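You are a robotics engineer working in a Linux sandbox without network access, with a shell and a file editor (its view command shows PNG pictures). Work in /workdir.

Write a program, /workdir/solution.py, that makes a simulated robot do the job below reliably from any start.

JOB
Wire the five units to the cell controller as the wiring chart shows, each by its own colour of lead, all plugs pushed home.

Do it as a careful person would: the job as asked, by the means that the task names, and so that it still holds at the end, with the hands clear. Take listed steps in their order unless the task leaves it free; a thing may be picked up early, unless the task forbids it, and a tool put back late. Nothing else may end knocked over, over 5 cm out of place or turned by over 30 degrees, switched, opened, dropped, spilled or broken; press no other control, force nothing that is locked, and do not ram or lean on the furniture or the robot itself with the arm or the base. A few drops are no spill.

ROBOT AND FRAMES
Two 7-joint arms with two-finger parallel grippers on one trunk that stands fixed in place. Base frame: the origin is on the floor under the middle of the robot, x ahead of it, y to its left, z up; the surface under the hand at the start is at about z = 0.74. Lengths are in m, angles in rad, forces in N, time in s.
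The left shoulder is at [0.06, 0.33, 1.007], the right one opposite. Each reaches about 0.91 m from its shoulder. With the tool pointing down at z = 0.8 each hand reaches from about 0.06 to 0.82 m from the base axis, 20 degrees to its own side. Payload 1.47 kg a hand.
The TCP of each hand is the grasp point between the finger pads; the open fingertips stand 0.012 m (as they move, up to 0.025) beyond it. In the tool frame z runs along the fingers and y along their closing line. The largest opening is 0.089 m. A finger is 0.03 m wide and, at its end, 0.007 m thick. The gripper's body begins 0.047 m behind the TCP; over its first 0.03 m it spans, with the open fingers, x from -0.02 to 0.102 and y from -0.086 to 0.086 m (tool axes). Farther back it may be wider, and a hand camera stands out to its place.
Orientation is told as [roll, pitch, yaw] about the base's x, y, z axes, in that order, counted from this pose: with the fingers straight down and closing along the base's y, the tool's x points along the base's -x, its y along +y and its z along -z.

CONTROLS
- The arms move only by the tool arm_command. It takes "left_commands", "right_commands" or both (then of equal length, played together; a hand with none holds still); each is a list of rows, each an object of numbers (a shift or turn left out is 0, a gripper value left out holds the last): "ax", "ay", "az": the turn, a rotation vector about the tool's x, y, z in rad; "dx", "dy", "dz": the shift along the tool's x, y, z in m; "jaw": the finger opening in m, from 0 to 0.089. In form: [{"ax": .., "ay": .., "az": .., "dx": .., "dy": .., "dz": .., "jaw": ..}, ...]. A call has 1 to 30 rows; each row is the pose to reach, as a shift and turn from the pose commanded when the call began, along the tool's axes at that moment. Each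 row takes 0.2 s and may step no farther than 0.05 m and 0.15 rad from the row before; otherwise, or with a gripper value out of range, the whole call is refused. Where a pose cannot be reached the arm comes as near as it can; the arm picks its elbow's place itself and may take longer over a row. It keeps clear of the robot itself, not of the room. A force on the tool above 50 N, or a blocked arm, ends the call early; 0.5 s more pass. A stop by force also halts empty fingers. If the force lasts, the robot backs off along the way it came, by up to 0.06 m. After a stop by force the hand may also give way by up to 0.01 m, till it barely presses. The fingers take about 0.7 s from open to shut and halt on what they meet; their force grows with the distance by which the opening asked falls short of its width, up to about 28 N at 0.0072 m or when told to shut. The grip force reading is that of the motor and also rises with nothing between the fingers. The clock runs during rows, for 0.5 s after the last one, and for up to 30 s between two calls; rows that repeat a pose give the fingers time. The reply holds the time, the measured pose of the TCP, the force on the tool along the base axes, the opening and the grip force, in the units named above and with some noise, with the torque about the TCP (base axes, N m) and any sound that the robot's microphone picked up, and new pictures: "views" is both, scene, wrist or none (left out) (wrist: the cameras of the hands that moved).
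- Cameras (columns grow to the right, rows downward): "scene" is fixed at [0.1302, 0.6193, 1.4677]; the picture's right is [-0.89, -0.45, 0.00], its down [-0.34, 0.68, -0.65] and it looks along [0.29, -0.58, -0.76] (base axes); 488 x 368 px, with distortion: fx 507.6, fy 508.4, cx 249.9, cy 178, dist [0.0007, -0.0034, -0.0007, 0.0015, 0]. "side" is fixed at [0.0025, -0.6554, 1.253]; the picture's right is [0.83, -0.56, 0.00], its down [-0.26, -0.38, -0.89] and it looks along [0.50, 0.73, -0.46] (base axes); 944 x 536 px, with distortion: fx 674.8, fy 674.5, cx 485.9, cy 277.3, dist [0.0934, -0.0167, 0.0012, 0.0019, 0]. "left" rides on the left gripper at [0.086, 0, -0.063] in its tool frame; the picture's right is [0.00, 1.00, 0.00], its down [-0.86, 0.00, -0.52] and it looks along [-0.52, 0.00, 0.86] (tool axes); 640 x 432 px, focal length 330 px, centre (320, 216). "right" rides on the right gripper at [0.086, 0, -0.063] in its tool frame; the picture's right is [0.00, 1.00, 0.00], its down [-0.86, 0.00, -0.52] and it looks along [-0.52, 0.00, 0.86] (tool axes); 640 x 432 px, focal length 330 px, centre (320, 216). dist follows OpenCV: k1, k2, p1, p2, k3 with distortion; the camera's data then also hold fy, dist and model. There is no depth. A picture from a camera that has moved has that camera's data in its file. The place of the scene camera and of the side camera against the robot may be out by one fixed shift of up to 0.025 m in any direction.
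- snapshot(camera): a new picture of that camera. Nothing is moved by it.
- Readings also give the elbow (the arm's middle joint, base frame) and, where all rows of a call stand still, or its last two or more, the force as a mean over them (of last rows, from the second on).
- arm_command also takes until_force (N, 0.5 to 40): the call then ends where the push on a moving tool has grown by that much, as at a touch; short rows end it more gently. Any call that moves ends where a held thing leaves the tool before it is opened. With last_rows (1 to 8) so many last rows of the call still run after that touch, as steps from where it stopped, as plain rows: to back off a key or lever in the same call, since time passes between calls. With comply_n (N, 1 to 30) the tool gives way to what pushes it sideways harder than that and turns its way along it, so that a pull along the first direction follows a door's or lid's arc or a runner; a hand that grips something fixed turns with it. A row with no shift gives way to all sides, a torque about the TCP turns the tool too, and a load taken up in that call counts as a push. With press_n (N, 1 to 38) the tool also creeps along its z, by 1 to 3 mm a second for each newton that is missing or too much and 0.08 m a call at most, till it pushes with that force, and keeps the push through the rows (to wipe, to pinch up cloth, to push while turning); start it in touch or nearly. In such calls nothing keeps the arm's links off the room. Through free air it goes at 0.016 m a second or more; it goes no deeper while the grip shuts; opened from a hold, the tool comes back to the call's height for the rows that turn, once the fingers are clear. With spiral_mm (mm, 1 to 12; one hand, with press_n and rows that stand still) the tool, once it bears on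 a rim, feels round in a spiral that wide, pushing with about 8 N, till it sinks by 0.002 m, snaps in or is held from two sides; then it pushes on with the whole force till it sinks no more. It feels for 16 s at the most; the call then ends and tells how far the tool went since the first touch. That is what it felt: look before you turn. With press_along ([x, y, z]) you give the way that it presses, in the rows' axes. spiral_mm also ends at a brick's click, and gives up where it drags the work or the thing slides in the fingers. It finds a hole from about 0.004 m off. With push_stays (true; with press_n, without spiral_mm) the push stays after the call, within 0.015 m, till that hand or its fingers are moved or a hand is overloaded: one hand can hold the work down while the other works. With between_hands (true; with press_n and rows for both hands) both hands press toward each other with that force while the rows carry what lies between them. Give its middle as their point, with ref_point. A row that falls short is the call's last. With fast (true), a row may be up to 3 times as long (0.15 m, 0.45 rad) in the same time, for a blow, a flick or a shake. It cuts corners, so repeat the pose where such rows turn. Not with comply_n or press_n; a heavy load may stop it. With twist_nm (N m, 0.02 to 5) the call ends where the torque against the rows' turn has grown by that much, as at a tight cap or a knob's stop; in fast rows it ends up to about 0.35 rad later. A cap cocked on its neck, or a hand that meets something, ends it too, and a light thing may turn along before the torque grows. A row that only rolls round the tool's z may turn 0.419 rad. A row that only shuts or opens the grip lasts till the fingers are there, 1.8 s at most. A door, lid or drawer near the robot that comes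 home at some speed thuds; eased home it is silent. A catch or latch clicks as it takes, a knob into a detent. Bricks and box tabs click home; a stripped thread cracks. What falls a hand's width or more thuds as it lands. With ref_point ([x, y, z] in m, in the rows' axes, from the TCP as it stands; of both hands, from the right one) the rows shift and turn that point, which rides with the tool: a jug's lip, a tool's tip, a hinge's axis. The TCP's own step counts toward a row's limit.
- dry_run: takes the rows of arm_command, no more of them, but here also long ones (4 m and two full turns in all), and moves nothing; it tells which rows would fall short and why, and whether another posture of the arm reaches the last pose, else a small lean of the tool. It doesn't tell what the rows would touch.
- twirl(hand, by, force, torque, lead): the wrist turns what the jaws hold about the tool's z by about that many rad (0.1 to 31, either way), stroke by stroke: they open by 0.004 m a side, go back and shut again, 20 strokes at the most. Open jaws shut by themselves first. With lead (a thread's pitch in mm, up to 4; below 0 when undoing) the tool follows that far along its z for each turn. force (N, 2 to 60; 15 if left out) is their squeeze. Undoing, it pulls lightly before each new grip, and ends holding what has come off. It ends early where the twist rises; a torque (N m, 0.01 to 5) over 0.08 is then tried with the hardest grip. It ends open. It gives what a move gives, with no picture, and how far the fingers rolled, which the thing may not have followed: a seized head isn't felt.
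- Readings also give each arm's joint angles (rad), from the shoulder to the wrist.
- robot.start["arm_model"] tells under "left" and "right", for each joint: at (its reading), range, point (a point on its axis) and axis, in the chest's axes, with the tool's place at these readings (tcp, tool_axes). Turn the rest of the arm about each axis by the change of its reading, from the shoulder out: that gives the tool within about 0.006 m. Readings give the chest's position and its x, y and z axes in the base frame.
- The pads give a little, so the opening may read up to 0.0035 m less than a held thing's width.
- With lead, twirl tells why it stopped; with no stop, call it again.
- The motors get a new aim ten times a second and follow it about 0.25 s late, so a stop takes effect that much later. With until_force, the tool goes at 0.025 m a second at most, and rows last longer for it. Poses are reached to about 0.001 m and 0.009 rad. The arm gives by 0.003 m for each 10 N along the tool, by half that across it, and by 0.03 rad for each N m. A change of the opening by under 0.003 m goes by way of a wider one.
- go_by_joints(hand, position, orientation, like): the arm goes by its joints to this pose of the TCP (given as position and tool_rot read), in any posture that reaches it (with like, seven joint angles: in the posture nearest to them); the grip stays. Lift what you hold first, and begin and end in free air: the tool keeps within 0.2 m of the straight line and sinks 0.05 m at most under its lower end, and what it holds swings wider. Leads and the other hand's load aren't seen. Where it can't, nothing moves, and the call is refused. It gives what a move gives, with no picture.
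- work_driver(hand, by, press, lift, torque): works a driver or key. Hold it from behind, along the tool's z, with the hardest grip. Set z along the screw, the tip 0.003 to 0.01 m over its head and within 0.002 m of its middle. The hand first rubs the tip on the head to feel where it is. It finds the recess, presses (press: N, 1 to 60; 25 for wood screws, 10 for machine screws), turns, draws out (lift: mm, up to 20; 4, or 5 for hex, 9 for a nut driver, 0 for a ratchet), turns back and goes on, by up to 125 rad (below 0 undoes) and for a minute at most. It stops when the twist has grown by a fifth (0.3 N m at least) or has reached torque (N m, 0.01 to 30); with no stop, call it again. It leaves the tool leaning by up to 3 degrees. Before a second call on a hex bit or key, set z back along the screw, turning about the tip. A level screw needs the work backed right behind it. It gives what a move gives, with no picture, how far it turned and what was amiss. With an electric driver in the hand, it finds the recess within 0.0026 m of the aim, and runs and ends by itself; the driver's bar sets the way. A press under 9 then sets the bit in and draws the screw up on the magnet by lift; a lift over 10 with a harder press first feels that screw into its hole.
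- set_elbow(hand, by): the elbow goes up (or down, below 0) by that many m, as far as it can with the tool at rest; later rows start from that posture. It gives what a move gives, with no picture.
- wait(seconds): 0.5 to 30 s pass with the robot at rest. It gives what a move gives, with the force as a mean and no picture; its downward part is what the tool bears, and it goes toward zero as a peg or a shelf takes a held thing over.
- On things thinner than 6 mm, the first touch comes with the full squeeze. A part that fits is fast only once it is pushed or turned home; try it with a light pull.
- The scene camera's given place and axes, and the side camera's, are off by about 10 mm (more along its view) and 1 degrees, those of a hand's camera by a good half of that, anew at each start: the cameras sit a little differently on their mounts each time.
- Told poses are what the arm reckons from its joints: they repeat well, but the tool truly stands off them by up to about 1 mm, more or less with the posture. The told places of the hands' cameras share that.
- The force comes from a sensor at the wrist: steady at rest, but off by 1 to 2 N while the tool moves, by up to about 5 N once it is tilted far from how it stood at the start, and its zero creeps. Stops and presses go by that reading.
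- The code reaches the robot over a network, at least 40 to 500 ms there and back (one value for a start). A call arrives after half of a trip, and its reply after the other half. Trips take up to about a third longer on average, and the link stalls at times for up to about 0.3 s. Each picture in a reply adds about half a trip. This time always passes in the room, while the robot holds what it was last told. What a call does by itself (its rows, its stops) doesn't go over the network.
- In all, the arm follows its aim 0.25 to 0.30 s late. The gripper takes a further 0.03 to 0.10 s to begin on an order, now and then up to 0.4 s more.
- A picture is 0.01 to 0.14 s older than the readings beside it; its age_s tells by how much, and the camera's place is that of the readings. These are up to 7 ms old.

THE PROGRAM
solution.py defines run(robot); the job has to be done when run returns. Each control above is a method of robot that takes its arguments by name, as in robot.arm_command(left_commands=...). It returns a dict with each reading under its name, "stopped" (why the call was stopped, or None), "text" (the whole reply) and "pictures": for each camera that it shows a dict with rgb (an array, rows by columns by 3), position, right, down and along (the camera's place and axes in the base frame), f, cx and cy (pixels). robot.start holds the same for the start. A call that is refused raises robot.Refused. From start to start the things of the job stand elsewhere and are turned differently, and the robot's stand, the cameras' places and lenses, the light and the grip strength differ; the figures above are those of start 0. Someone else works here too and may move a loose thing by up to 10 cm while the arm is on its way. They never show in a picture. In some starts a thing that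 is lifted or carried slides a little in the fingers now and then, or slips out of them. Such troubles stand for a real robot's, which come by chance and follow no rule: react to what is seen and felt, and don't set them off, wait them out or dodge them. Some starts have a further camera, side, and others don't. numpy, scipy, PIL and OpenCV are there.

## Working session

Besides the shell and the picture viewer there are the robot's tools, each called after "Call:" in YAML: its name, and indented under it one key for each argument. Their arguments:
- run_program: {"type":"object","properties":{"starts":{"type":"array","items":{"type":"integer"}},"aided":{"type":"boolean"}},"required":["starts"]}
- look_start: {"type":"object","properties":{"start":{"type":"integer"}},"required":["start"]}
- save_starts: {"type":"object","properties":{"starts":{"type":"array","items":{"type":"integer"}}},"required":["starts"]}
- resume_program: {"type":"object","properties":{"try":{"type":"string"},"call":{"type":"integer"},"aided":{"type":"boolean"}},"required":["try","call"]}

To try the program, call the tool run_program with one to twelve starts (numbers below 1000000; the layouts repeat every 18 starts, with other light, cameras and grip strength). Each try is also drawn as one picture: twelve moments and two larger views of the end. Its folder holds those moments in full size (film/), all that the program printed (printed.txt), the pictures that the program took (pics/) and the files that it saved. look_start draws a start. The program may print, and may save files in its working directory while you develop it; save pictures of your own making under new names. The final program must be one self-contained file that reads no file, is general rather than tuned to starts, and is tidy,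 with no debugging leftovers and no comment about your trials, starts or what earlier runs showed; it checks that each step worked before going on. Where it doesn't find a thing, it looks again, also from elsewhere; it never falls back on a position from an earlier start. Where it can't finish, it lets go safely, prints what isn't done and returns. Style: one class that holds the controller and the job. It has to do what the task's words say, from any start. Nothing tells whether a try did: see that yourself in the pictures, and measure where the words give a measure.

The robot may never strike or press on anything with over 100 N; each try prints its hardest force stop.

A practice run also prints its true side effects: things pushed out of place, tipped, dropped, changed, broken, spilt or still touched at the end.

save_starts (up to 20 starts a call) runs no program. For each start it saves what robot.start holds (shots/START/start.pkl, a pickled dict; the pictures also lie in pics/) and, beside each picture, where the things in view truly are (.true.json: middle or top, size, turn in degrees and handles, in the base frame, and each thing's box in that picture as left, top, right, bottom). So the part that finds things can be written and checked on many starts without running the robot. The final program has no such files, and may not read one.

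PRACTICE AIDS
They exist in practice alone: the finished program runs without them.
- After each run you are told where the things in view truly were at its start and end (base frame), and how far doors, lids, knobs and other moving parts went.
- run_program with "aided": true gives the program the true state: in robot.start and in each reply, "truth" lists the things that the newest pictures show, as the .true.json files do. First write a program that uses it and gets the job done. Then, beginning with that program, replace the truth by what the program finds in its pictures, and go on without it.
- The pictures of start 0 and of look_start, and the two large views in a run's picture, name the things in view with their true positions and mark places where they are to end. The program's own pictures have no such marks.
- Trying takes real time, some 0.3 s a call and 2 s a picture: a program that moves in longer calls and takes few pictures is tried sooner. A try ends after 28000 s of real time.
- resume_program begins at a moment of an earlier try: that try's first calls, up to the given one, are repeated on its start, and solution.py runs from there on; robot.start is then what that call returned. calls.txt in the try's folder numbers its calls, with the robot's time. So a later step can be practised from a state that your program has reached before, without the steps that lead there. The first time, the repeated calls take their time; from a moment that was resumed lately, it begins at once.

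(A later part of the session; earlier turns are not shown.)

```bash
cd /workdir && sed -n 1,330p solution.py
```

```text
"""Wire five units to the cell controller as the wiring chart shows.

The hand cameras find the sockets, read the chart and map the leads on the table. Each lead is taken by both
plugs, one in each hand, and the plugs are pressed in till they snap. A plug that cannot be taken where it lies
is first laid somewhere better. The next step is always chosen from a fresh look at the table.
"""
import collections
import functools
import itertools
from types import SimpleNamespace as Record

import cv2
import numpy as np
from scipy import ndimage
from scipy.optimize import least_squares, linear_sum_assignment
from scipy.spatial import cKDTree
from scipy.spatial.transform import Rotation

# A hand's pose is [x, y, z, roll, pitch, yaw] of the point between its fingertips.
HANDS = {"left": 1, "right": -1}
TIP = 0.0245                    # fingertips beyond the TCP, with the jaws nearly shut
WRIST = 0.2715                  # wrist behind the fingertips
SHOULDER = np.array([0.06, 0.33, 1.007])
REACH = (0.205, 0.715)          # wrist from shoulder
TWIST = (-0.75, 5.7)            # a hand's outward yaw against its arm
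POSTURE = np.array([1.4, -0.9, -1.2, 2.25, -0.8, 1.35, -2.5])   # elbow out, which gives the wrist room to turn
OPEN, LENGTHWISE, CROSSWISE, SHUT = 0.089, 0.04, 0.022, 0.0

TABLE = 0.74
SOCKET_Z = TABLE + 0.04
CARRY_Z = TABLE + 0.085
CLEAR_Z = TABLE + 0.14
SWING_Z = TABLE + 0.22
LEAD_SPAN = 0.43                # from plug to plug, stretched out
PLUG_HALF = np.array([0.015, 0.0075, 0.0075])
UP = np.array([0.0, 0.0, 1.0])
ROUNDS = 40                     # steps before the job is given up

# Each colour of lead as chroma() gives it against the table.
TONES = {"red": (0.56, 0.32), "yellow": (0.06, 0.60), "green": (-0.50, 0.03), "blue": (-0.27, -0.54),
         "white": (-0.062, -0.112)}
CELL = 0.002                    # the map of the table
LEVELS = (0.003, 0.009, 0.015, 0.021, 0.027, 0.033, 0.039)

# Poses from which the left hand's camera looks. All but the overviews count from the middle of the boxes' front.
OVERVIEWS = [(0.40, 0.14, 1.03, 0, -0.68, 0), (0.32, 0.22, 0.97, 0, -0.2, 0)]
CLOSE_UPS = [(-0.10, 0.15, 0.90, 0, -0.25, 0.6), (-0.10, 0.19, 0.90, 0, -0.25, -0.4),
             (-0.09, 0.13, 0.87, 0, -0.4, 0), (-0.09, 0.24, 0.87, 0, -0.4, 0)]
CHART_LOOKS = [(-0.10, 0.13, 1.03, 0, -0.75, 0), (-0.08, 0.20, 0.95, 0, -0.45, 0)]
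LOOKOUTS = [(-0.04, 0.14, 0.95, 0, 0.45, 0.1), (-0.14, 0.32, 0.97, 0, 0.25, 0.25), (-0.23, 0.16, 0.93, 0, -0.1, 0)]

# Blocks round a socket: their front from the socket's, their half width and their top over the table.
CONTROLLER = [(0, 0.031, 0.092)]
UNIT = [(0, 0.031, 0.07), (0.004, 0.026, 0.087), (0.013, 0.02, 0.115)]
SEATED_PLUG = [(-0.042, 0.008, 0.048)]

# The gripper's half width, at heights over its fingertips, with the jaws around a plug.
GRIPPER = np.array([(0.0195, 0.0), (0.026, 0.02), (0.0375, 0.055), (0.058, 0.064), (0.063, 0.068), (0.063, 0.11)])


# -------------------------------------------------------------------- geometry

def turn(roll, pitch, yaw):
    return Rotation.from_euler("xyz", [roll, pitch, yaw]).as_matrix()


def tool_axes(pose):
    return turn(*pose[3:]) * [-1, 1, -1]


def other(hand):
    return "left" if hand == "right" else "right"


def outward(hand, heading):
    """A heading as the yaw that this hand comes to by turning outward."""
    return HANDS[hand] * ((HANDS[hand] * heading + 1.2) % (2 * np.pi) - 1.2)


def backed(pose, distance):
    """A pose drawn back along the fingers."""
    return shifted(pose, *(-distance * tool_axes(pose)[:, 2]))


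def shifted(pose, x=0.0, y=0.0, z=0.0):
    return pose + [x, y, z, 0, 0, 0]


def seat(socket):
    """Where the middle of a plug is when it is home in a socket."""
    return socket.at - [PLUG_HALF[0], 0, 0]


@functools.lru_cache(None)
def gripper_skin(jaw):
    """Points on the gripper, its camera and the block at its back, in tool axes from between the fingertips."""
    heights = np.arange(0, 0.11, 0.004)
    widths = np.interp(heights, GRIPPER[:, 1], GRIPPER[:, 0]) + (jaw - CROSSWISE) / 2
    sides = [(x * (0.015 if h < 0.055 else 0.02), y * w, -h)
             for w, h in zip(widths, heights) for x in (-1, 0, 1) for y in (-1, 1)]
    camera = [(x, y, -0.0715) for x in (0.06, 0.08, 0.102) for y in (-0.03, 0, 0.03)]
    back = [(x, y, -0.112) for x in (-0.04, -0.06) for y in (-0.02, 0, 0.02)]
    return np.array(sides + camera + back)


def clearance(points, spots):
    """How far spots of the table are from the nearest of some points."""
    return cKDTree(np.r_[points[:, :2], [[9.0, 9.0]]]).query(spots[..., :2])[0]


def under_fingers(grasp, points):
    """Whether the fingers would come down on these points."""
    local = (points - grasp.pose[:3]) @ turn(0, 0, grasp.pose[5])
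    return (np.abs(local[:, :2]) < [0.017, grasp.jaw / 2 + 0.009]).all(1).sum() > 2


def lack(room, wanted):
    """By how much the room falls short of what is wanted."""
    return np.maximum(wanted - room, 0)


# -------------------------------------------------------------------- pictures

def project(view, points):
    """Pixel coordinates of points given in the base frame."""
    seen = (points - view.at) @ view.axes
    return view.f * seen[..., :2] / np.maximum(seen[..., 2:], 1e-3) + view.centre


def cast(view, pixels, axis, value):
    """Where the rays through pixels meet the plane on which that coordinate has that value."""
    flat = (np.asarray(pixels, float) - view.centre) / view.f
    rays = np.concatenate([flat, np.ones_like(flat[..., :1])], -1) @ view.axes.T
    return view.at + rays * ((value - view.at[axis]) / rays[..., axis, None])


def sample(image, pixels):
    pixels = pixels.astype(np.float32)
    return cv2.remap(image, pixels[..., 0], pixels[..., 1], cv2.INTER_LINEAR,
                     borderMode=cv2.BORDER_REPLICATE)


def in_frame(view, pixels):
    height, width = view.rgb.shape[:2]
    return ((pixels >= 0) & (pixels <= [width - 1, height - 1])).all(-1)


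def chroma(rgb, reference):
    """The hue and depth of colours against a reference, as points in a plane, and their brightness."""
    shares = rgb / reference
    brightness = shares.mean(-1)
    plane = np.array([[0.707, 0.408], [-0.707, 0.408], [0, -0.816]], np.float32)
    return shares @ plane / (brightness[..., None] + 0.05), brightness


def grown(mask, radius):
    """A mask widened by that many pixels."""
    disc = cv2.getStructuringElement(cv2.MORPH_ELLIPSE, (2 * radius + 1,) * 2)
    return cv2.dilate(mask.astype(np.uint8), disc) > 0


def find_gaps(mask):
    """The short gaps between the pieces of a mask, each as a mask."""
    count, pieces, stats, _ = cv2.connectedComponentsWithStats(mask.astype(np.uint8))
    distances = [cv2.distanceTransform((pieces != piece).astype(np.uint8), cv2.DIST_L2, 5)
                 for piece in range(1, count) if stats[piece, cv2.CC_STAT_AREA] > 40]
    ways = (first + second for first, second in itertools.combinations(distances, 2))
    return [(way < way.min() + 1) & ~mask for way in ways if way.min() < 80]


# --------------------------------------------------------------------- sockets

def face_grid(half_width, half_height, step):
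    """Offsets that cover a patch of a box's front, as the robot reads it."""
    across, down = round(half_width / step), round(half_height / step)
    z, y = np.mgrid[down:-down - 1:-1, across:-across - 1:-1] * step
    return np.dstack([0 * y, y, z])


@functools.lru_cache(None)
def socket_stencil(flat, blur_across, blur_down):
    """A socket's hole and printed outline at 0.5 mm a pixel; the blurs are in 0.1 mm."""
    down, across = np.abs(np.mgrid[-118:119, -128:129]) * 0.1
    hole = (across < 6.7) & (down < 4.7) if flat else np.hypot(across, down) < 3.25
    outline = np.abs(np.maximum(across - 10.3, down - 9.1)) < 0.3
    drawn = 1 - np.maximum(hole, 0.8 * outline).astype(np.float32)
    return cv2.GaussianBlur(drawn, (0, 0), blur_across, sigmaY=blur_down)[3::5, 3::5].copy()


def match_socket(view, near, scale=1.0):
    """The best match of a socket on the upright plane through a point."""
    step = 0.0005
    best = Record(score=0.0)
    pixels = project(view, near + scale * face_grid(0.0165, 0.0155, step))
    if not in_frame(view, pixels[[0, 0, -1, -1], [0, -1, 0, -1]]).all():
        return best
    patch = sample(view.grey, pixels)
    middle = np.array(patch.shape) // 2
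    spans = [np.linalg.norm(pixels[tuple(middle + d)] - pixels[tuple(middle)]) for d in ([0, 1], [1, 0])]
    blurs = [int(np.clip(round(3.5 / span), 1, 30)) for span in spans]
    for flat in (False, True):
        scores = cv2.matchTemplate(patch, socket_stencil(flat, *blurs), cv2.TM_CCOEFF_NORMED)
        _, score, _, (i, j) = cv2.minMaxLoc(scores)
        if 0 < min(i, j) and max(i, j) < len(scores) - 1 and score > best.score:
            offset = [k - len(scores) // 2 + (a - c) / (2 * (a - 2 * b + c) - 1e-9)
                      for k, (a, b, c) in ((i, scores[j, i - 1:i + 2]), (j, scores[j - 1:j + 2, i]))]
            best = Record(score=score, flat=flat, view=view,
                          pixel=project(view, near - scale * step * np.r_[0, offset]))
    return best


def find_sockets(view):
    """All sockets that a view shows."""
    bright = np.log(view.grey + 8)
    found = []
    for size in (1.3, 2.6, 5.0):
        spot = cv2.GaussianBlur(bright, (0, 0), 2 * size) - cv2.GaussianBlur(bright, (0, 0), size)
        peaks = np.argwhere((spot == cv2.dilate(spot, np.ones((7, 7)))) & (spot > 0.06))
        for point in cast(view, peaks[:, ::-1], 2, SOCKET_Z):
            if view.at[0] + 0.05 < point[0] < 0.8 and abs(point[1]) < 0.8 and match_socket(view, point).score > 0.55:
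                found += [match_socket(view, point, scale) for scale in (0.88, 0.94, 1.0, 1.06, 1.13)]
    kept = []
    for socket in sorted(found, key=lambda socket: -socket.score):
        if socket.score > 0.8 and all(np.linalg.norm(socket.pixel - known.pixel) > 10 for known in kept):
            kept.append(socket)
    return kept


# ------------------------------------------------------------------- the chart

def find_bars(picture):
    """The left and right ends of the chart's coloured bars in an upright picture."""
    tone, brightness = chroma(picture, np.median(picture, (0, 1)))
    depth = np.linalg.norm(tone, axis=2)
    bars = {}
    for colour, full in TONES.items():
        shown = (tone @ full > 0.85 * depth * np.linalg.norm(full)) & (depth > 0.3) & (brightness > 0.25)
        count, pieces, stats, _ = cv2.connectedComponentsWithStats(shown.astype(np.uint8))
        if colour != "white" and count > 1 and stats[1:, cv2.CC_STAT_WIDTH].max() > 80:
            rows, columns = np.nonzero(pieces == 1 + stats[1:, cv2.CC_STAT_WIDTH].argmax())
            ends = [columns.min(), columns.max()]
            bars[colour] = np.c_[ends, np.polyval(np.polyfit(columns, rows, 1), ends)]
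    return bars


def word_shape(ink):
    """A word cut out along its letters' extent, and scaled so that the product of two words is their likeness."""
    rows, columns = [np.flatnonzero(profile > share * profile.max())
                     for profile, share in ((ink.mean(1), 0.45), (ink.max(0), 0.5))]
    if min(len(rows), len(columns)) < 4:
        return np.zeros(96 * 16)
    word = cv2.resize(ink[rows[0]:rows[-1] + 1, columns[0]:columns[-1] + 1], (96, 16), interpolation=cv2.INTER_AREA)
    word = cv2.GaussianBlur(word, (0, 0), 1.2)
    word = (word - word.mean(1, keepdims=True)).ravel()
    return word / (np.linalg.norm(word) + 1e-9)


def unit_name(views, socket):
    """The word that is printed over a unit's socket, from the views that show it largest."""
    points = socket.at + 0.019 * UP + face_grid(0.0275, 0.0075, 0.00025)
    patches = []
    for view in views:
        pixels = project(view, points)
        if in_frame(view, pixels).all():
            patch = sample(view.grey, pixels)
            paper = np.percentile(patch, 80, axis=0)
            if paper.min() > 0.45 * paper.max():
                area = cv2.contourArea(pixels[[0, 0, -1, -1], [0, -1, -1, 0]].astype(np.float32))
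                patches.append((area, lack(patch, np.percentile(patch, 70, axis=1, keepdims=True)).astype(np.float32)))
    patches.sort(key=lambda patch: -patch[0])
    return sum((word_shape(ink) for _, ink in patches[:3]), np.zeros(96 * 16)) / max(1, len(patches[:3]))


def chart_readings(view, near):
    """The ways to read a chart that stands near a point: its rows' colours, and the word at the end of each."""
    pixels = project(view, near + face_grid(0.5, 0.19, 0.001))
    bars = find_bars(sample(view.rgb, pixels).astype(np.float32))
    if len(bars) < len(TONES) - 1:
        return
    for white_row in range(len(TONES)):
        colours = sorted(bars, key=lambda colour: bars[colour][:, 1].mean())
        colours.insert(white_row, "white")
        places = np.array([[(end, colours.index(colour)) for colour in bars for end in (0.0, 1.0)]])
        ends = np.vstack(list(bars.values()))
        layout = cv2.findHomography(places, ends)[0]
        if layout is None or np.abs(cv2.perspectiveTransform(places, layout) - ends).max() > 4:
            continue
        words = []
        for row in range(len(colours)):
            badge = np.dstack(np.meshgrid(np.linspace(1.03, 1.67, 190), row + np.linspace(-0.52, 0.18, 40)))
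            patch = sample(view.grey, sample(pixels.astype(np.float32), cv2.perspectiveTransform(badge, layout)))
            words.append(word_shape(lack(np.percentile(patch, 30), patch).astype(np.float32)))
        yield colours, np.array(words)


# ----------------------------------------------------------------------- plugs

def ring(x, radius):
    """Points round the x axis."""
    angles = np.arange(8) * np.pi / 4
    return np.c_[np.full(8, x), radius * np.cos(angles), radius * np.sin(angles)]


@functools.lru_cache(None)
def plug_solids(flat):
    """Corner points of a plug's body and sleeve, and of the room that its pin and cable take up."""
    corners = np.array([(x, y, z) for x in (-1, 1) for y in (-1, 1) for z in (-1, 1)])
    body = np.vstack([corners * (PLUG_HALF - 0.0012 * (1 - axis)) for axis in np.eye(3)])
    sleeve = np.vstack([ring(-0.015, 0.0045), ring(-0.0255, 0.003)])
    pin = corners * ([0.0075, 0.007, 0.005] if flat else [0.006, 0.004, 0.004]) + [0.0215, 0, 0]
    cable = np.vstack([ring(-0.024, 0.0045), ring(-0.045, 0.016)])
    return body, sleeve, pin, cable


def outside(view, solid, pixels):
    """How many pixels these pixels lie outside the outline of a convex solid."""
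    outline = project(view, solid)
    outline = outline[cv2.convexHull(outline.astype(np.float32), returnPoints=False)[:, 0]]
    edges = np.roll(outline, -1, 0) - outline
    normals = edges[:, ::-1] * [1, -1] / (np.linalg.norm(edges, axis=1, keepdims=True) + 1e-9)
    return (pixels @ normals.T - (outline * normals).sum(1)).max(1)


def placed_solids(flat, pose):
    """A plug's solids at [x, y, z, roll, pitch, heading]."""
    axes = turn(*pose[3:])
    return [pose[:3] + solid @ axes.T for solid in plug_solids(flat)]


def plug_patch(view, colour, flat, pose):
```

```bash
cd /workdir && sed -n 330,765p solution.py
```

```text
def plug_patch(view, colour, flat, pose):
    """The pixels of a view that tell about a plug near that pose, and how much of its colour they hold."""
    body, sleeve, pin, cable = placed_solids(flat, pose)
    distance = (pose[:3] - view.at) @ view.axes[:, 2]
    if distance < 0.06 or not in_frame(view, project(view, pose[:3])):
        return None
    margin = 0.004 * view.f / distance + 1
    outline = project(view, np.vstack([body, sleeve]))
    low, high = (outline.min(0) - margin).astype(int), (outline.max(0) + margin).astype(int) + 1
    pixels = np.mgrid[low[0]:high[0], low[1]:high[1]].reshape(2, -1).T
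    pixels = pixels[in_frame(view, pixels)]
    from_body = outside(view, body, pixels)
    near = np.minimum(from_body, outside(view, sleeve, pixels)) < margin
    unsure = outside(view, cable, pixels) < 0
    if colour == "white":
        unsure |= outside(view, pin, pixels) < 1
    known = view.known[colour][pixels[:, 1], pixels[:, 0]]
    if known[from_body < 0].mean() < 0.3:
        return None
    pixels = pixels[near & known & ~(unsure & (from_body > -1))]
    return Record(view=view, pixels=pixels, cover=view.cover[colour][pixels[:, 1], pixels[:, 0]],
                  shown=known[from_body < 0].mean())


def fit_plug(views, colour, flat, guess, spread):
    """Fit a plug's outline to views. The spread tells how far each number of its pose may be off."""
    spread = np.array(spread, float)
    free = spread > 0
    steps = np.zeros(free.sum())

    def pose_at(steps):
        pose = np.array(guess, float)
        pose[free] += steps * spread[free]
        return pose

    def drawn(patch, solids):
        distance = np.minimum(*[outside(patch.view, solid, patch.pixels) for solid in solids[:2]])
        return np.clip(0.5 - distance / 2.5, 0, 1)

    def misfit(steps):
        solids = placed_solids(flat, pose_at(steps))
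        return np.concatenate([drawn(patch, solids) - patch.cover for patch in patches] + [steps])

    for _ in range(3):
        patches = list(filter(None, [plug_patch(view, colour, flat, pose_at(steps)) for view in views]))
        if not patches:
            return None
        for _ in range(4):
            errors = misfit(steps)
            slopes = np.array([(misfit(steps + nudge) - errors) / 0.02 for nudge in 0.02 * np.eye(len(steps))])
            steps = steps - np.linalg.solve(slopes @ slopes.T, slopes @ errors)
    pose = pose_at(steps)
    pairs = np.hstack([[drawn(patch, placed_solids(flat, pose)), patch.cover] for patch in patches])
    return Record(colour=colour, flat=flat, at=pose[:3], pitch=pose[4], heading=pose[5], pose=pose,
                  match=pairs.min(0).sum() / (pairs.max(0).sum() + 1e-9), views=len(patches),
                  shown=max(patch.shown for patch in patches))


def tail_shown(views, plug):
    """How clearly the views show a cable leaving the back of a plug."""
    angles = np.linspace(-0.6, 0.6, 25)
    arcs = [[(-0.02 - r * np.cos(a), r * np.sin(a), -0.002) for a in angles] for r in (0.012, 0.018, 0.024)]
    points = plug.at + np.array(arcs) @ turn(*plug.pose[3:]).T
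    marks = []
    for view in views:
        pixels = project(view, points)
        if in_frame(view, pixels).all():
            marks.append(sample(view.cover[plug.colour], pixels).max(1).mean())
    return np.mean(marks) if marks else 0.0


@functools.lru_cache(None)
def plug_filters():
    """Filters that take the mean over a plug's body on the map of the table, with their headings."""
    x, y = np.mgrid[-10:11, -10:11] * CELL
    filters = []
    for heading in np.arange(12) * np.pi / 12:
        along, across = x * np.cos(heading) + y * np.sin(heading), y * np.cos(heading) - x * np.sin(heading)
        inside = np.clip((0.0148 - np.abs(along)) / CELL, 0, 1) * np.clip((0.0073 - np.abs(across)) / CELL, 0, 1)
        filters.append((heading, (inside / inside.sum()).astype(np.float32)))
    return filters


class Wiring:
    """The controller of both arms, and the job."""

    def __init__(self, robot):
        self.robot = robot
        self.state = robot.start
        self.aim = {hand: np.zeros(6) for hand in HANDS}        # the poses that are commanded
        self.aim.update({hand: self.pose(hand) for hand in HANDS})
        self.mount = {hand: np.zeros(6) for hand in HANDS}      # how far each camera is off its told place
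        self.face = self.middle = None                          # x and y of the middle of the boxes' front
        self.edge, self.ends = -np.inf, (-np.inf, np.inf)       # x of the table's near edge, y of its ends
        self.sockets = []
        self.leads = []
        self.crossings = set()                                  # colours of an upper and a lower lead
        self.held = {}                                          # the grasp of each hand that holds a plug
        self.misses = []                                        # places and openings of grasps that failed
        self.in_work = None                                     # the lead of the latest step

    # ------------------------------------------------------------------ moving

    def pose(self, hand):
        """The measured pose of a hand."""
        pose = np.r_[self.state[hand + "_position"], self.state[hand + "_tool_rot"]]
        pose[:3] += TIP * tool_axes(pose)[:, 2]
        pose[5] += 2 * np.pi * round((self.aim[hand][5] - pose[5]) / (2 * np.pi))
        return pose

    def rows(self, hand, path, jaw=None):
        """Poses as rows, which count from the pose that is commanded now."""
        start = tool_axes(self.aim[hand])
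        rows = []
        for pose in path:
            axes = tool_axes(pose)
            shift = start.T @ (pose[:3] - self.aim[hand][:3] - TIP * (axes - start)[:, 2])
            values = np.r_[shift, Rotation.from_matrix(start.T @ axes).as_rotvec()]
            rows.append(dict(zip(("dx", "dy", "dz", "ax", "ay", "az"), values.tolist())))
            if jaw is not None:
                rows[-1]["jaw"] = jaw
        return rows

    def move(self, goals, jaw=None, touch=None, step=0.04, rest=0):
        """Move hands straight to their goals, stopping at a touch of that force. True if they arrive."""
        ways = {hand: np.asarray(goal, float) - self.aim[hand] for hand, goal in goals.items()}
        count = int(max(max(np.linalg.norm(way[:3]) / step, np.abs(way[3:]).sum() / 0.14)
                        for way in ways.values())) + 1
        shares = np.minimum(np.arange(1, count + rest + 1) / count, 1)[:, None]
        paths = {hand: self.aim[hand] + shares * way for hand, way in ways.items()}
        options = {"until_force": touch} if touch else {}
        for first in range(0, len(shares), 21):
            parts = {hand: path[first:first + 21] for hand, path in paths.items()}
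            rows = {hand + "_commands": self.rows(hand, part, jaw) for hand, part in parts.items()}
            self.state = self.robot.arm_command(**rows, **options)
            arrived = not self.state["stopped"]
            for hand, part in parts.items():
                miss = self.pose(hand) - part[-1]
                off = max(np.linalg.norm(miss[:3]) / 0.003, np.abs(miss[3:]).max() / 0.02)
                self.aim[hand] = self.pose(hand) if self.state["stopped"] or off > 1 else part[-1]
                arrived &= off < 3
            if not arrived:
                return False
        return True

    def settle(self, hand, goal, **options):
        """Move a hand in free air, then take out what its pose is still off by."""
        arrived = self.move({hand: goal}, rest=1, **options)
        miss = self.pose(hand) - goal
        if arrived and (np.abs(miss[:3]).max() > 0.0007 or np.abs(miss[3:]).max() > 0.01):
            self.aim[hand] = self.pose(hand)
            arrived = self.move({hand: goal}, rest=1)
        return arrived

    def feel(self, goals, force, step=0.02):
        """Move gently, going on after a stop while that gains ground and the load stays low. True on arrival."""
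        idle = np.array([self.state[hand + "_force"] for hand in goals])
        for _ in range(5):
            before = np.array([self.pose(hand) for hand in goals])
            if self.move(goals, touch=force, step=step):
                return True
            gained = np.abs([self.pose(hand) for hand in goals] - before)[:, :3].max()
            load = np.linalg.norm([self.state[hand + "_force"] for hand in goals] - idle, axis=1).max()
            if gained < 0.003 or load > force or not all(map(self.holds, self.held)):
                break
        return False

    def holds(self, hand):
        """Whether a shut hand has a plug's body between its fingers."""
        return self.state[hand + "_gripper_width"] > 0.011

    def grip(self, hand, jaw):
        """Set a hand's jaws, and tell their opening."""
        self.move({hand: self.aim[hand]}, jaw=jaw, rest=1)
        return self.state[hand + "_gripper_width"]

    def swing(self, hand, goal):
        """Bring a raised hand to a pose, elbow out. It will have that posture again when it comes back there."""
        like = POSTURE + np.r_[np.zeros(6), HANDS[hand] * goal[5]]
        try:
            self.state = self.robot.go_by_joints(hand=hand, position=backed(goal, TIP)[:3].tolist(),
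                                                 orientation=goal[3:].tolist(), like=like.tolist())
        except self.robot.Refused:
            self.move({hand: goal})
        else:
            self.aim[hand] = goal
            self.aim[hand] = self.pose(hand)

    # ----------------------------------------------------------------- cameras

    def view(self, hand):
        """A new picture from a hand's camera."""
        picture = self.robot.snapshot(camera=hand)["pictures"][hand]
        rgb = np.ascontiguousarray(picture["rgb"])
        view = Record(hand=hand, rgb=rgb, grey=cv2.cvtColor(rgb, cv2.COLOR_RGB2GRAY).astype(np.float32),
                      f=picture["f"], centre=np.array([picture["cx"], picture["cy"]]) - 0.5,
                      told_at=np.array(picture["position"]), pose=self.pose(hand),
                      told_axes=np.array([picture[name] for name in ("right", "down", "along")]).T)
        return self.mounted(view, self.mount[hand])

    @staticmethod
    def mounted(view, mount):
        """Place a view by how its camera sits on its mount."""
        view.at = view.told_at + view.told_axes @ mount[:3]
        view.axes = view.told_axes @ Rotation.from_rotvec(mount[3:]).as_matrix()
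        return view

    def views_from(self, stations, origin=(0.0, 0.0), hands=tuple(HANDS)):
        """Pictures from poses given for the left hand, counted from an origin; the right mirrors them."""
        views = []
        for station in stations:
            goals = {hand: shifted(np.array(station) * [1, HANDS[hand], 1, HANDS[hand], 1, HANDS[hand]], *origin)
                     for hand in hands}
            if not self.move(goals, jaw=OPEN, rest=1):
                for hand, goal in goals.items():
                    self.move({hand: goal}, rest=1)
            views += [self.view(hand) for hand in hands]
        return views

    # ------------------------------------------------------------------ survey

    def survey(self):
        """Find the sockets, and with their help how the cameras sit on their mounts."""
        views = self.views_from(OVERVIEWS)
        sightings = [socket for view in views for socket in find_sockets(view)]
        for offset in (0.0, 0.03, -0.03):
            seen = np.array([cast(socket.view, socket.pixel, 2, SOCKET_Z) for socket in sightings])
            if len(seen) < 3:
                near = self.views_from(OVERVIEWS, (offset - 0.04, offset))
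            else:
                middle = (seen[:, 1].min() + seen[:, 1].max()) / 2
                near = self.views_from(CLOSE_UPS, (np.median(seen[:, 0]), middle + offset))
            views += near
            sightings += [socket for view in near for socket in find_sockets(view)]
            for hands in (["left"], ["right"], HANDS):
                self.adjust(views, [socket for socket in sightings if socket.view.hand in hands])
            if len(self.sockets) == 2 * len(TONES):
                places = np.array([socket.at for socket in self.sockets])
                self.face, self.middle = np.median(places[:, 0]), places[[0, -1], 1].mean()
                for socket in self.sockets:
                    socket.is_port = (np.abs(places[:, 1] - socket.at[1]) < 0.06).sum() > 1
                return views
        raise RuntimeError(f"{len(self.sockets)} sockets were found")

    def adjust(self, views, sightings):
        """Fit the sockets' places and the cameras' mounts to all sightings together."""
        groups = []
        for socket in sightings:
            socket.at = cast(socket.view, socket.pixel, 2, SOCKET_Z)
            gaps = [np.linalg.norm((socket.at - np.mean([seen.at for seen in group], 0)) * [0.4, 1, 1])
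                    for group in groups]
            if gaps and min(gaps) < 0.022:
                groups[np.argmin(gaps)].append(socket)
            else:
                groups.append([socket])
        groups = sorted((group for group in groups if len(group) > 1), key=lambda group: -group[0].at[1])
        hands = sorted({socket.view.hand for socket in sightings})

        def misfit(values):
            mounts, places = values[:6 * len(hands)].reshape(-1, 6), values[6 * len(hands):].reshape(-1, 3)
            self.mount.update(zip(hands, mounts))
            for view in views:
                self.mounted(view, self.mount[view.hand])
            self.sockets = [Record(at=place, flat=np.mean([socket.flat for socket in group]) > 0.5,
                                   filled=False, snapped=False, proud=False, least_gap=0.0005, pushes=0)
                            for group, place in zip(groups, places)]
            errors = [project(socket.view, place) - socket.pixel
                      for group, place in zip(groups, places) for socket in group]
            return np.r_[np.ravel(errors), np.ravel(mounts * [60, 60, 60, 30, 30, 30]), (places[:, 2] - SOCKET_Z) * 300]

        if groups:
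            guess = np.r_[np.ravel([self.mount[hand] for hand in hands]), np.ravel([group[0].at for group in groups])]
            misfit(least_squares(misfit, guess, loss="soft_l1", f_scale=0.5).x)

    def read_chart(self, views):
        """Pair ports and units as the chart says. Its rows run through the ports from left to right."""
        ports = [socket for socket in self.sockets if socket.is_port]
        units = [socket for socket in self.sockets if not socket.is_port]
        if len(ports) != len(units):
            raise RuntimeError("the controller was not told from the units")
        near = np.array([self.face + 0.24, self.middle, TABLE + 0.11])
        for offset in (0.0, 0.06, -0.06, None):
            names = np.array([unit_name(views, unit) for unit in units])
            readings = []
            for colours, words in itertools.chain(*[chart_readings(view, near) for view in views]):
                likeness = words @ names.T
                pairs = linear_sum_assignment(likeness, maximize=True)
                readings.append((likeness[pairs].min(), colours, pairs[1]))
            least, colours, picks = max(readings, key=lambda reading: reading[0], default=(0, [], []))
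            if least > 0.5:
                break
            if offset is None:
                raise RuntimeError("the wiring chart could not be read")
            views = views + self.views_from(CHART_LOOKS, (self.face, self.middle + offset))
        for colour, port, pick in zip(colours, ports, picks):
            ends = sorted([port, units[pick]], key=lambda socket: -socket.at[1])
            self.leads.append(Record(colour=colour, sockets=dict(zip(HANDS, ends)), flat=port.flat,
                                     earlier=[], setbacks=0, snagged=False, shifts=dict.fromkeys(HANDS, 0)))

    # -------------------------------------------------- the leads on the table

    def painted(self, view):
        """Mark in a view how much of each colour its pixels hold, and where that can be told."""
        image = cv2.GaussianBlur(view.rgb.astype(np.float32), (0, 0), 0.7)
        pixels = np.dstack(np.meshgrid(np.arange(image.shape[1]), np.arange(image.shape[0])))
        ground, front = cast(view, pixels, 2, TABLE), cast(view, pixels, 0, self.face)
        ahead = ground[..., 0] - self.face
        strip = (ahead < -0.005) & (ahead > -0.25) & (np.abs(ground[..., 1] - self.middle) < 0.58)
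        grey = (ahead > -0.002) & (np.abs(front[..., 1] - self.middle) < 0.36) | ~self.on_table(ground, 0.002)
        lit = strip & (view.grey > 0.5 * np.percentile(view.grey, 80))
        tone, brightness = chroma(image, np.median(image[lit] if lit.any() else image.reshape(-1, 3), 0))
        plain = (lit & (np.linalg.norm(tone, axis=2) < 0.07)).astype(np.float32)[..., None]
        weighted = cv2.blur(cv2.blur(np.dstack([tone * plain, plain]), (61, 61)), (61, 61))
        tone -= weighted[..., :2] / (weighted[..., 2:] + 0.02)
        depth = np.linalg.norm(tone, axis=2)
        fingers = grown(~grown((brightness > 0.42) | (depth > 0.3), 2), 4)
        view.cover, view.fingers = {}, fingers
        for colour, full in TONES.items():
            share = tone @ np.array(full, np.float32) / np.dot(full, full)
            pure = share * np.linalg.norm(full) > (0.75 if colour == "white" else 0.9) * depth
            view.cover[colour] = np.clip((share - 0.15) / 0.7, 0, 1) * pure * ~fingers
        view.cover["blue"] *= depth > 0.22
        view.cover["white"] *= ~grey & ~grown(depth > 0.28, 2)
        view.bare = (depth < 0.06) & ~fingers
        view.known = {}
        for colour in TONES:
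            others = np.any([view.cover[name] > 0.5 for name in TONES if name != colour], 0)
            hidden = fingers | (grown(others, 1) & (view.cover[colour] < 0.5))
            view.known[colour] = ~(hidden | grey if colour == "white" else hidden)
        return view

    def on_table(self, points, margin):
        """Whether points lie over the table, that far from its edges."""
        x, y = points[..., 0], points[..., 1]
        return (x > self.edge + margin) & (y > self.ends[0] + margin) & (y < self.ends[1] - margin)

    def find_edges(self, views):
        """How far the bare table reaches toward the robot and to both sides."""
        points = self.grid(0)
        bare = np.zeros(points.shape[:2], bool)
        for view in views:
            pixels = project(view, points)
            bare |= in_frame(view, pixels) & (sample(view.bare.astype(np.uint8), pixels) > 0)
        self.edge = points[bare.mean(1) > 0.3, 0, 0].min()
        across = points[0, bare.mean(0) > 0.25, 1]
        self.ends = across.min(), across.max()

    def grid(self, height):
        """The points of the map of the table, at a height over it."""
        x, y = np.mgrid[-0.32:0:CELL, -0.68:0.68:CELL]
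        return np.dstack([self.face + x, self.middle + y, np.full_like(x, TABLE + height)])

    def slice_at(self, views, height):
        """For each colour, how much the views show of it on the map at that height, and where they agree on it."""
        points = self.grid(height)
        covers = {colour: [] for colour in TONES}
        for view in views:
            pixels = project(view, points)
            framed = in_frame(view, pixels)
            for colour in TONES:
                cover = sample(np.where(view.known[colour], view.cover[colour], np.nan).astype(np.float32), pixels)
                covers[colour].append(np.where(framed, cover, np.nan))
        votes = {colour: (np.array(stack) > 0.4).sum(0) for colour, stack in covers.items()}
        result = {}
        for colour, stack in covers.items():
            count = np.isfinite(stack).sum(0)
            result[colour] = Record(mean=(np.nansum(stack, 0) / np.maximum(count, 1)).astype(np.float32),
                                    agreed=(votes[colour] == count) & (count > (height > LEVELS[0])),
                                    uppermost=2 * votes[colour] > sum(votes.values()))
        return result

    def find_plugs(self, views, slices, colour, flat):
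        """The plugs of a colour that lie loose on the table or on other leads."""
        hints = []
        for height in LEVELS[1:-1:2]:
            scores = np.array([cv2.filter2D(slices[height][colour].mean, -1, kernel, borderType=cv2.BORDER_CONSTANT)
                               for _, kernel in plug_filters()])
            best = scores.max(0)
            for i, j in np.argwhere((best == ndimage.maximum_filter(best, 13)) & (best > 0.62)):
                hints.append((best[i, j] - 4 * height, self.grid(height)[i, j],
                              plug_filters()[scores[:, i, j].argmax()][0]))
        plugs, tried = [], []
        for _, at, heading in sorted(hints, key=lambda hint: -hint[0]):
            if len(tried) > 6 or any(np.linalg.norm((at - known)[:2]) < 0.02 for known in tried):
                continue
            tried.append(at)
            fits = [fit_plug(views, colour, flat, np.r_[at, 0, 0, way], [0.01, 0.01, 0.004, 0, 0.06, 0.3])
                    for way in (heading, heading - np.pi)]
            plug = max(filter(None, fits), key=lambda fit: fit.match + 0.4 * tail_shown(views, fit), default=None)
            if plug and plug.match > 0.65:
                place = (plug.at if plug.views > 1 else at)[:2]
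                level = fit_plug(views, colour, flat, np.r_[place, TABLE + PLUG_HALF[2], 0, 0, plug.heading],
                                 [0.005, 0.005, 0, 0, 0, 0.2])
                if level and level.match > plug.match - (0.08 if colour == "white" or plug.views < 2 else 0.04):
                    plugs.append(level)
                elif plug.at[2] > TABLE + 0.003:
                    plugs.append(plug)
        return sorted(plugs, key=lambda plug: 4 * plug.at[2] - plug.match)

    def look(self):
        """Find out how all leads lie. While a plug is missing, look from further places."""
        views = []
        for offset in (0.0, 0.09, -0.09):
            new = self.views_from(LOOKOUTS, (self.face, self.middle + offset))
            if np.isinf(self.edge):
                self.find_edges([self.painted(view) for view in new])
            views += [self.painted(view) for view in new]
            slices = {height: self.slice_at(views, height) for height in LEVELS}
            if all([self.find_lead(views, slices, lead) for lead in self.leads]):
                break
        self.drop_pins()
        self.find_crossings(views)
        return views

    def find_lead(self, views, slices, lead):
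        """Find a lead's cable and plugs, in their sockets or loose. True if both plugs are found."""
        for socket in lead.sockets.values():
            if socket.filled:
                self.check_seat(views, lead, socket)
        places = [seat(socket) for socket in lead.sockets.values() if socket.filled]
        lead.anchored, lead.loose = bool(places), []
        levels = [slices[height][lead.colour] for height in LEVELS]
        shown = np.any([level.agreed & level.uppermost if lead.anchored else level.agreed for level in levels], 0)
        pieces, count = ndimage.label(grown(shown, 2))
        sizes = np.bincount(pieces[shown], minlength=count + 1)
        lead.trace = self.grid(0.005)[shown & (sizes[pieces] >= 25)]
        for plug in self.find_plugs(views, slices, lead.colour, lead.flat) if len(places) < 2 else []:
            doubt = 0.015 + 2 * (plug.at[2] - TABLE - PLUG_HALF[2])
            if len(places) < 2 and all(np.linalg.norm(plug.at - place) > doubt for place in places):
                places.append(plug.at)
                lead.loose.append(plug)
        lead.loose.sort(key=lambda plug: -plug.at[1])
        return len(places) == 2

    @staticmethod
    def check_seat(views, lead, socket):
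```

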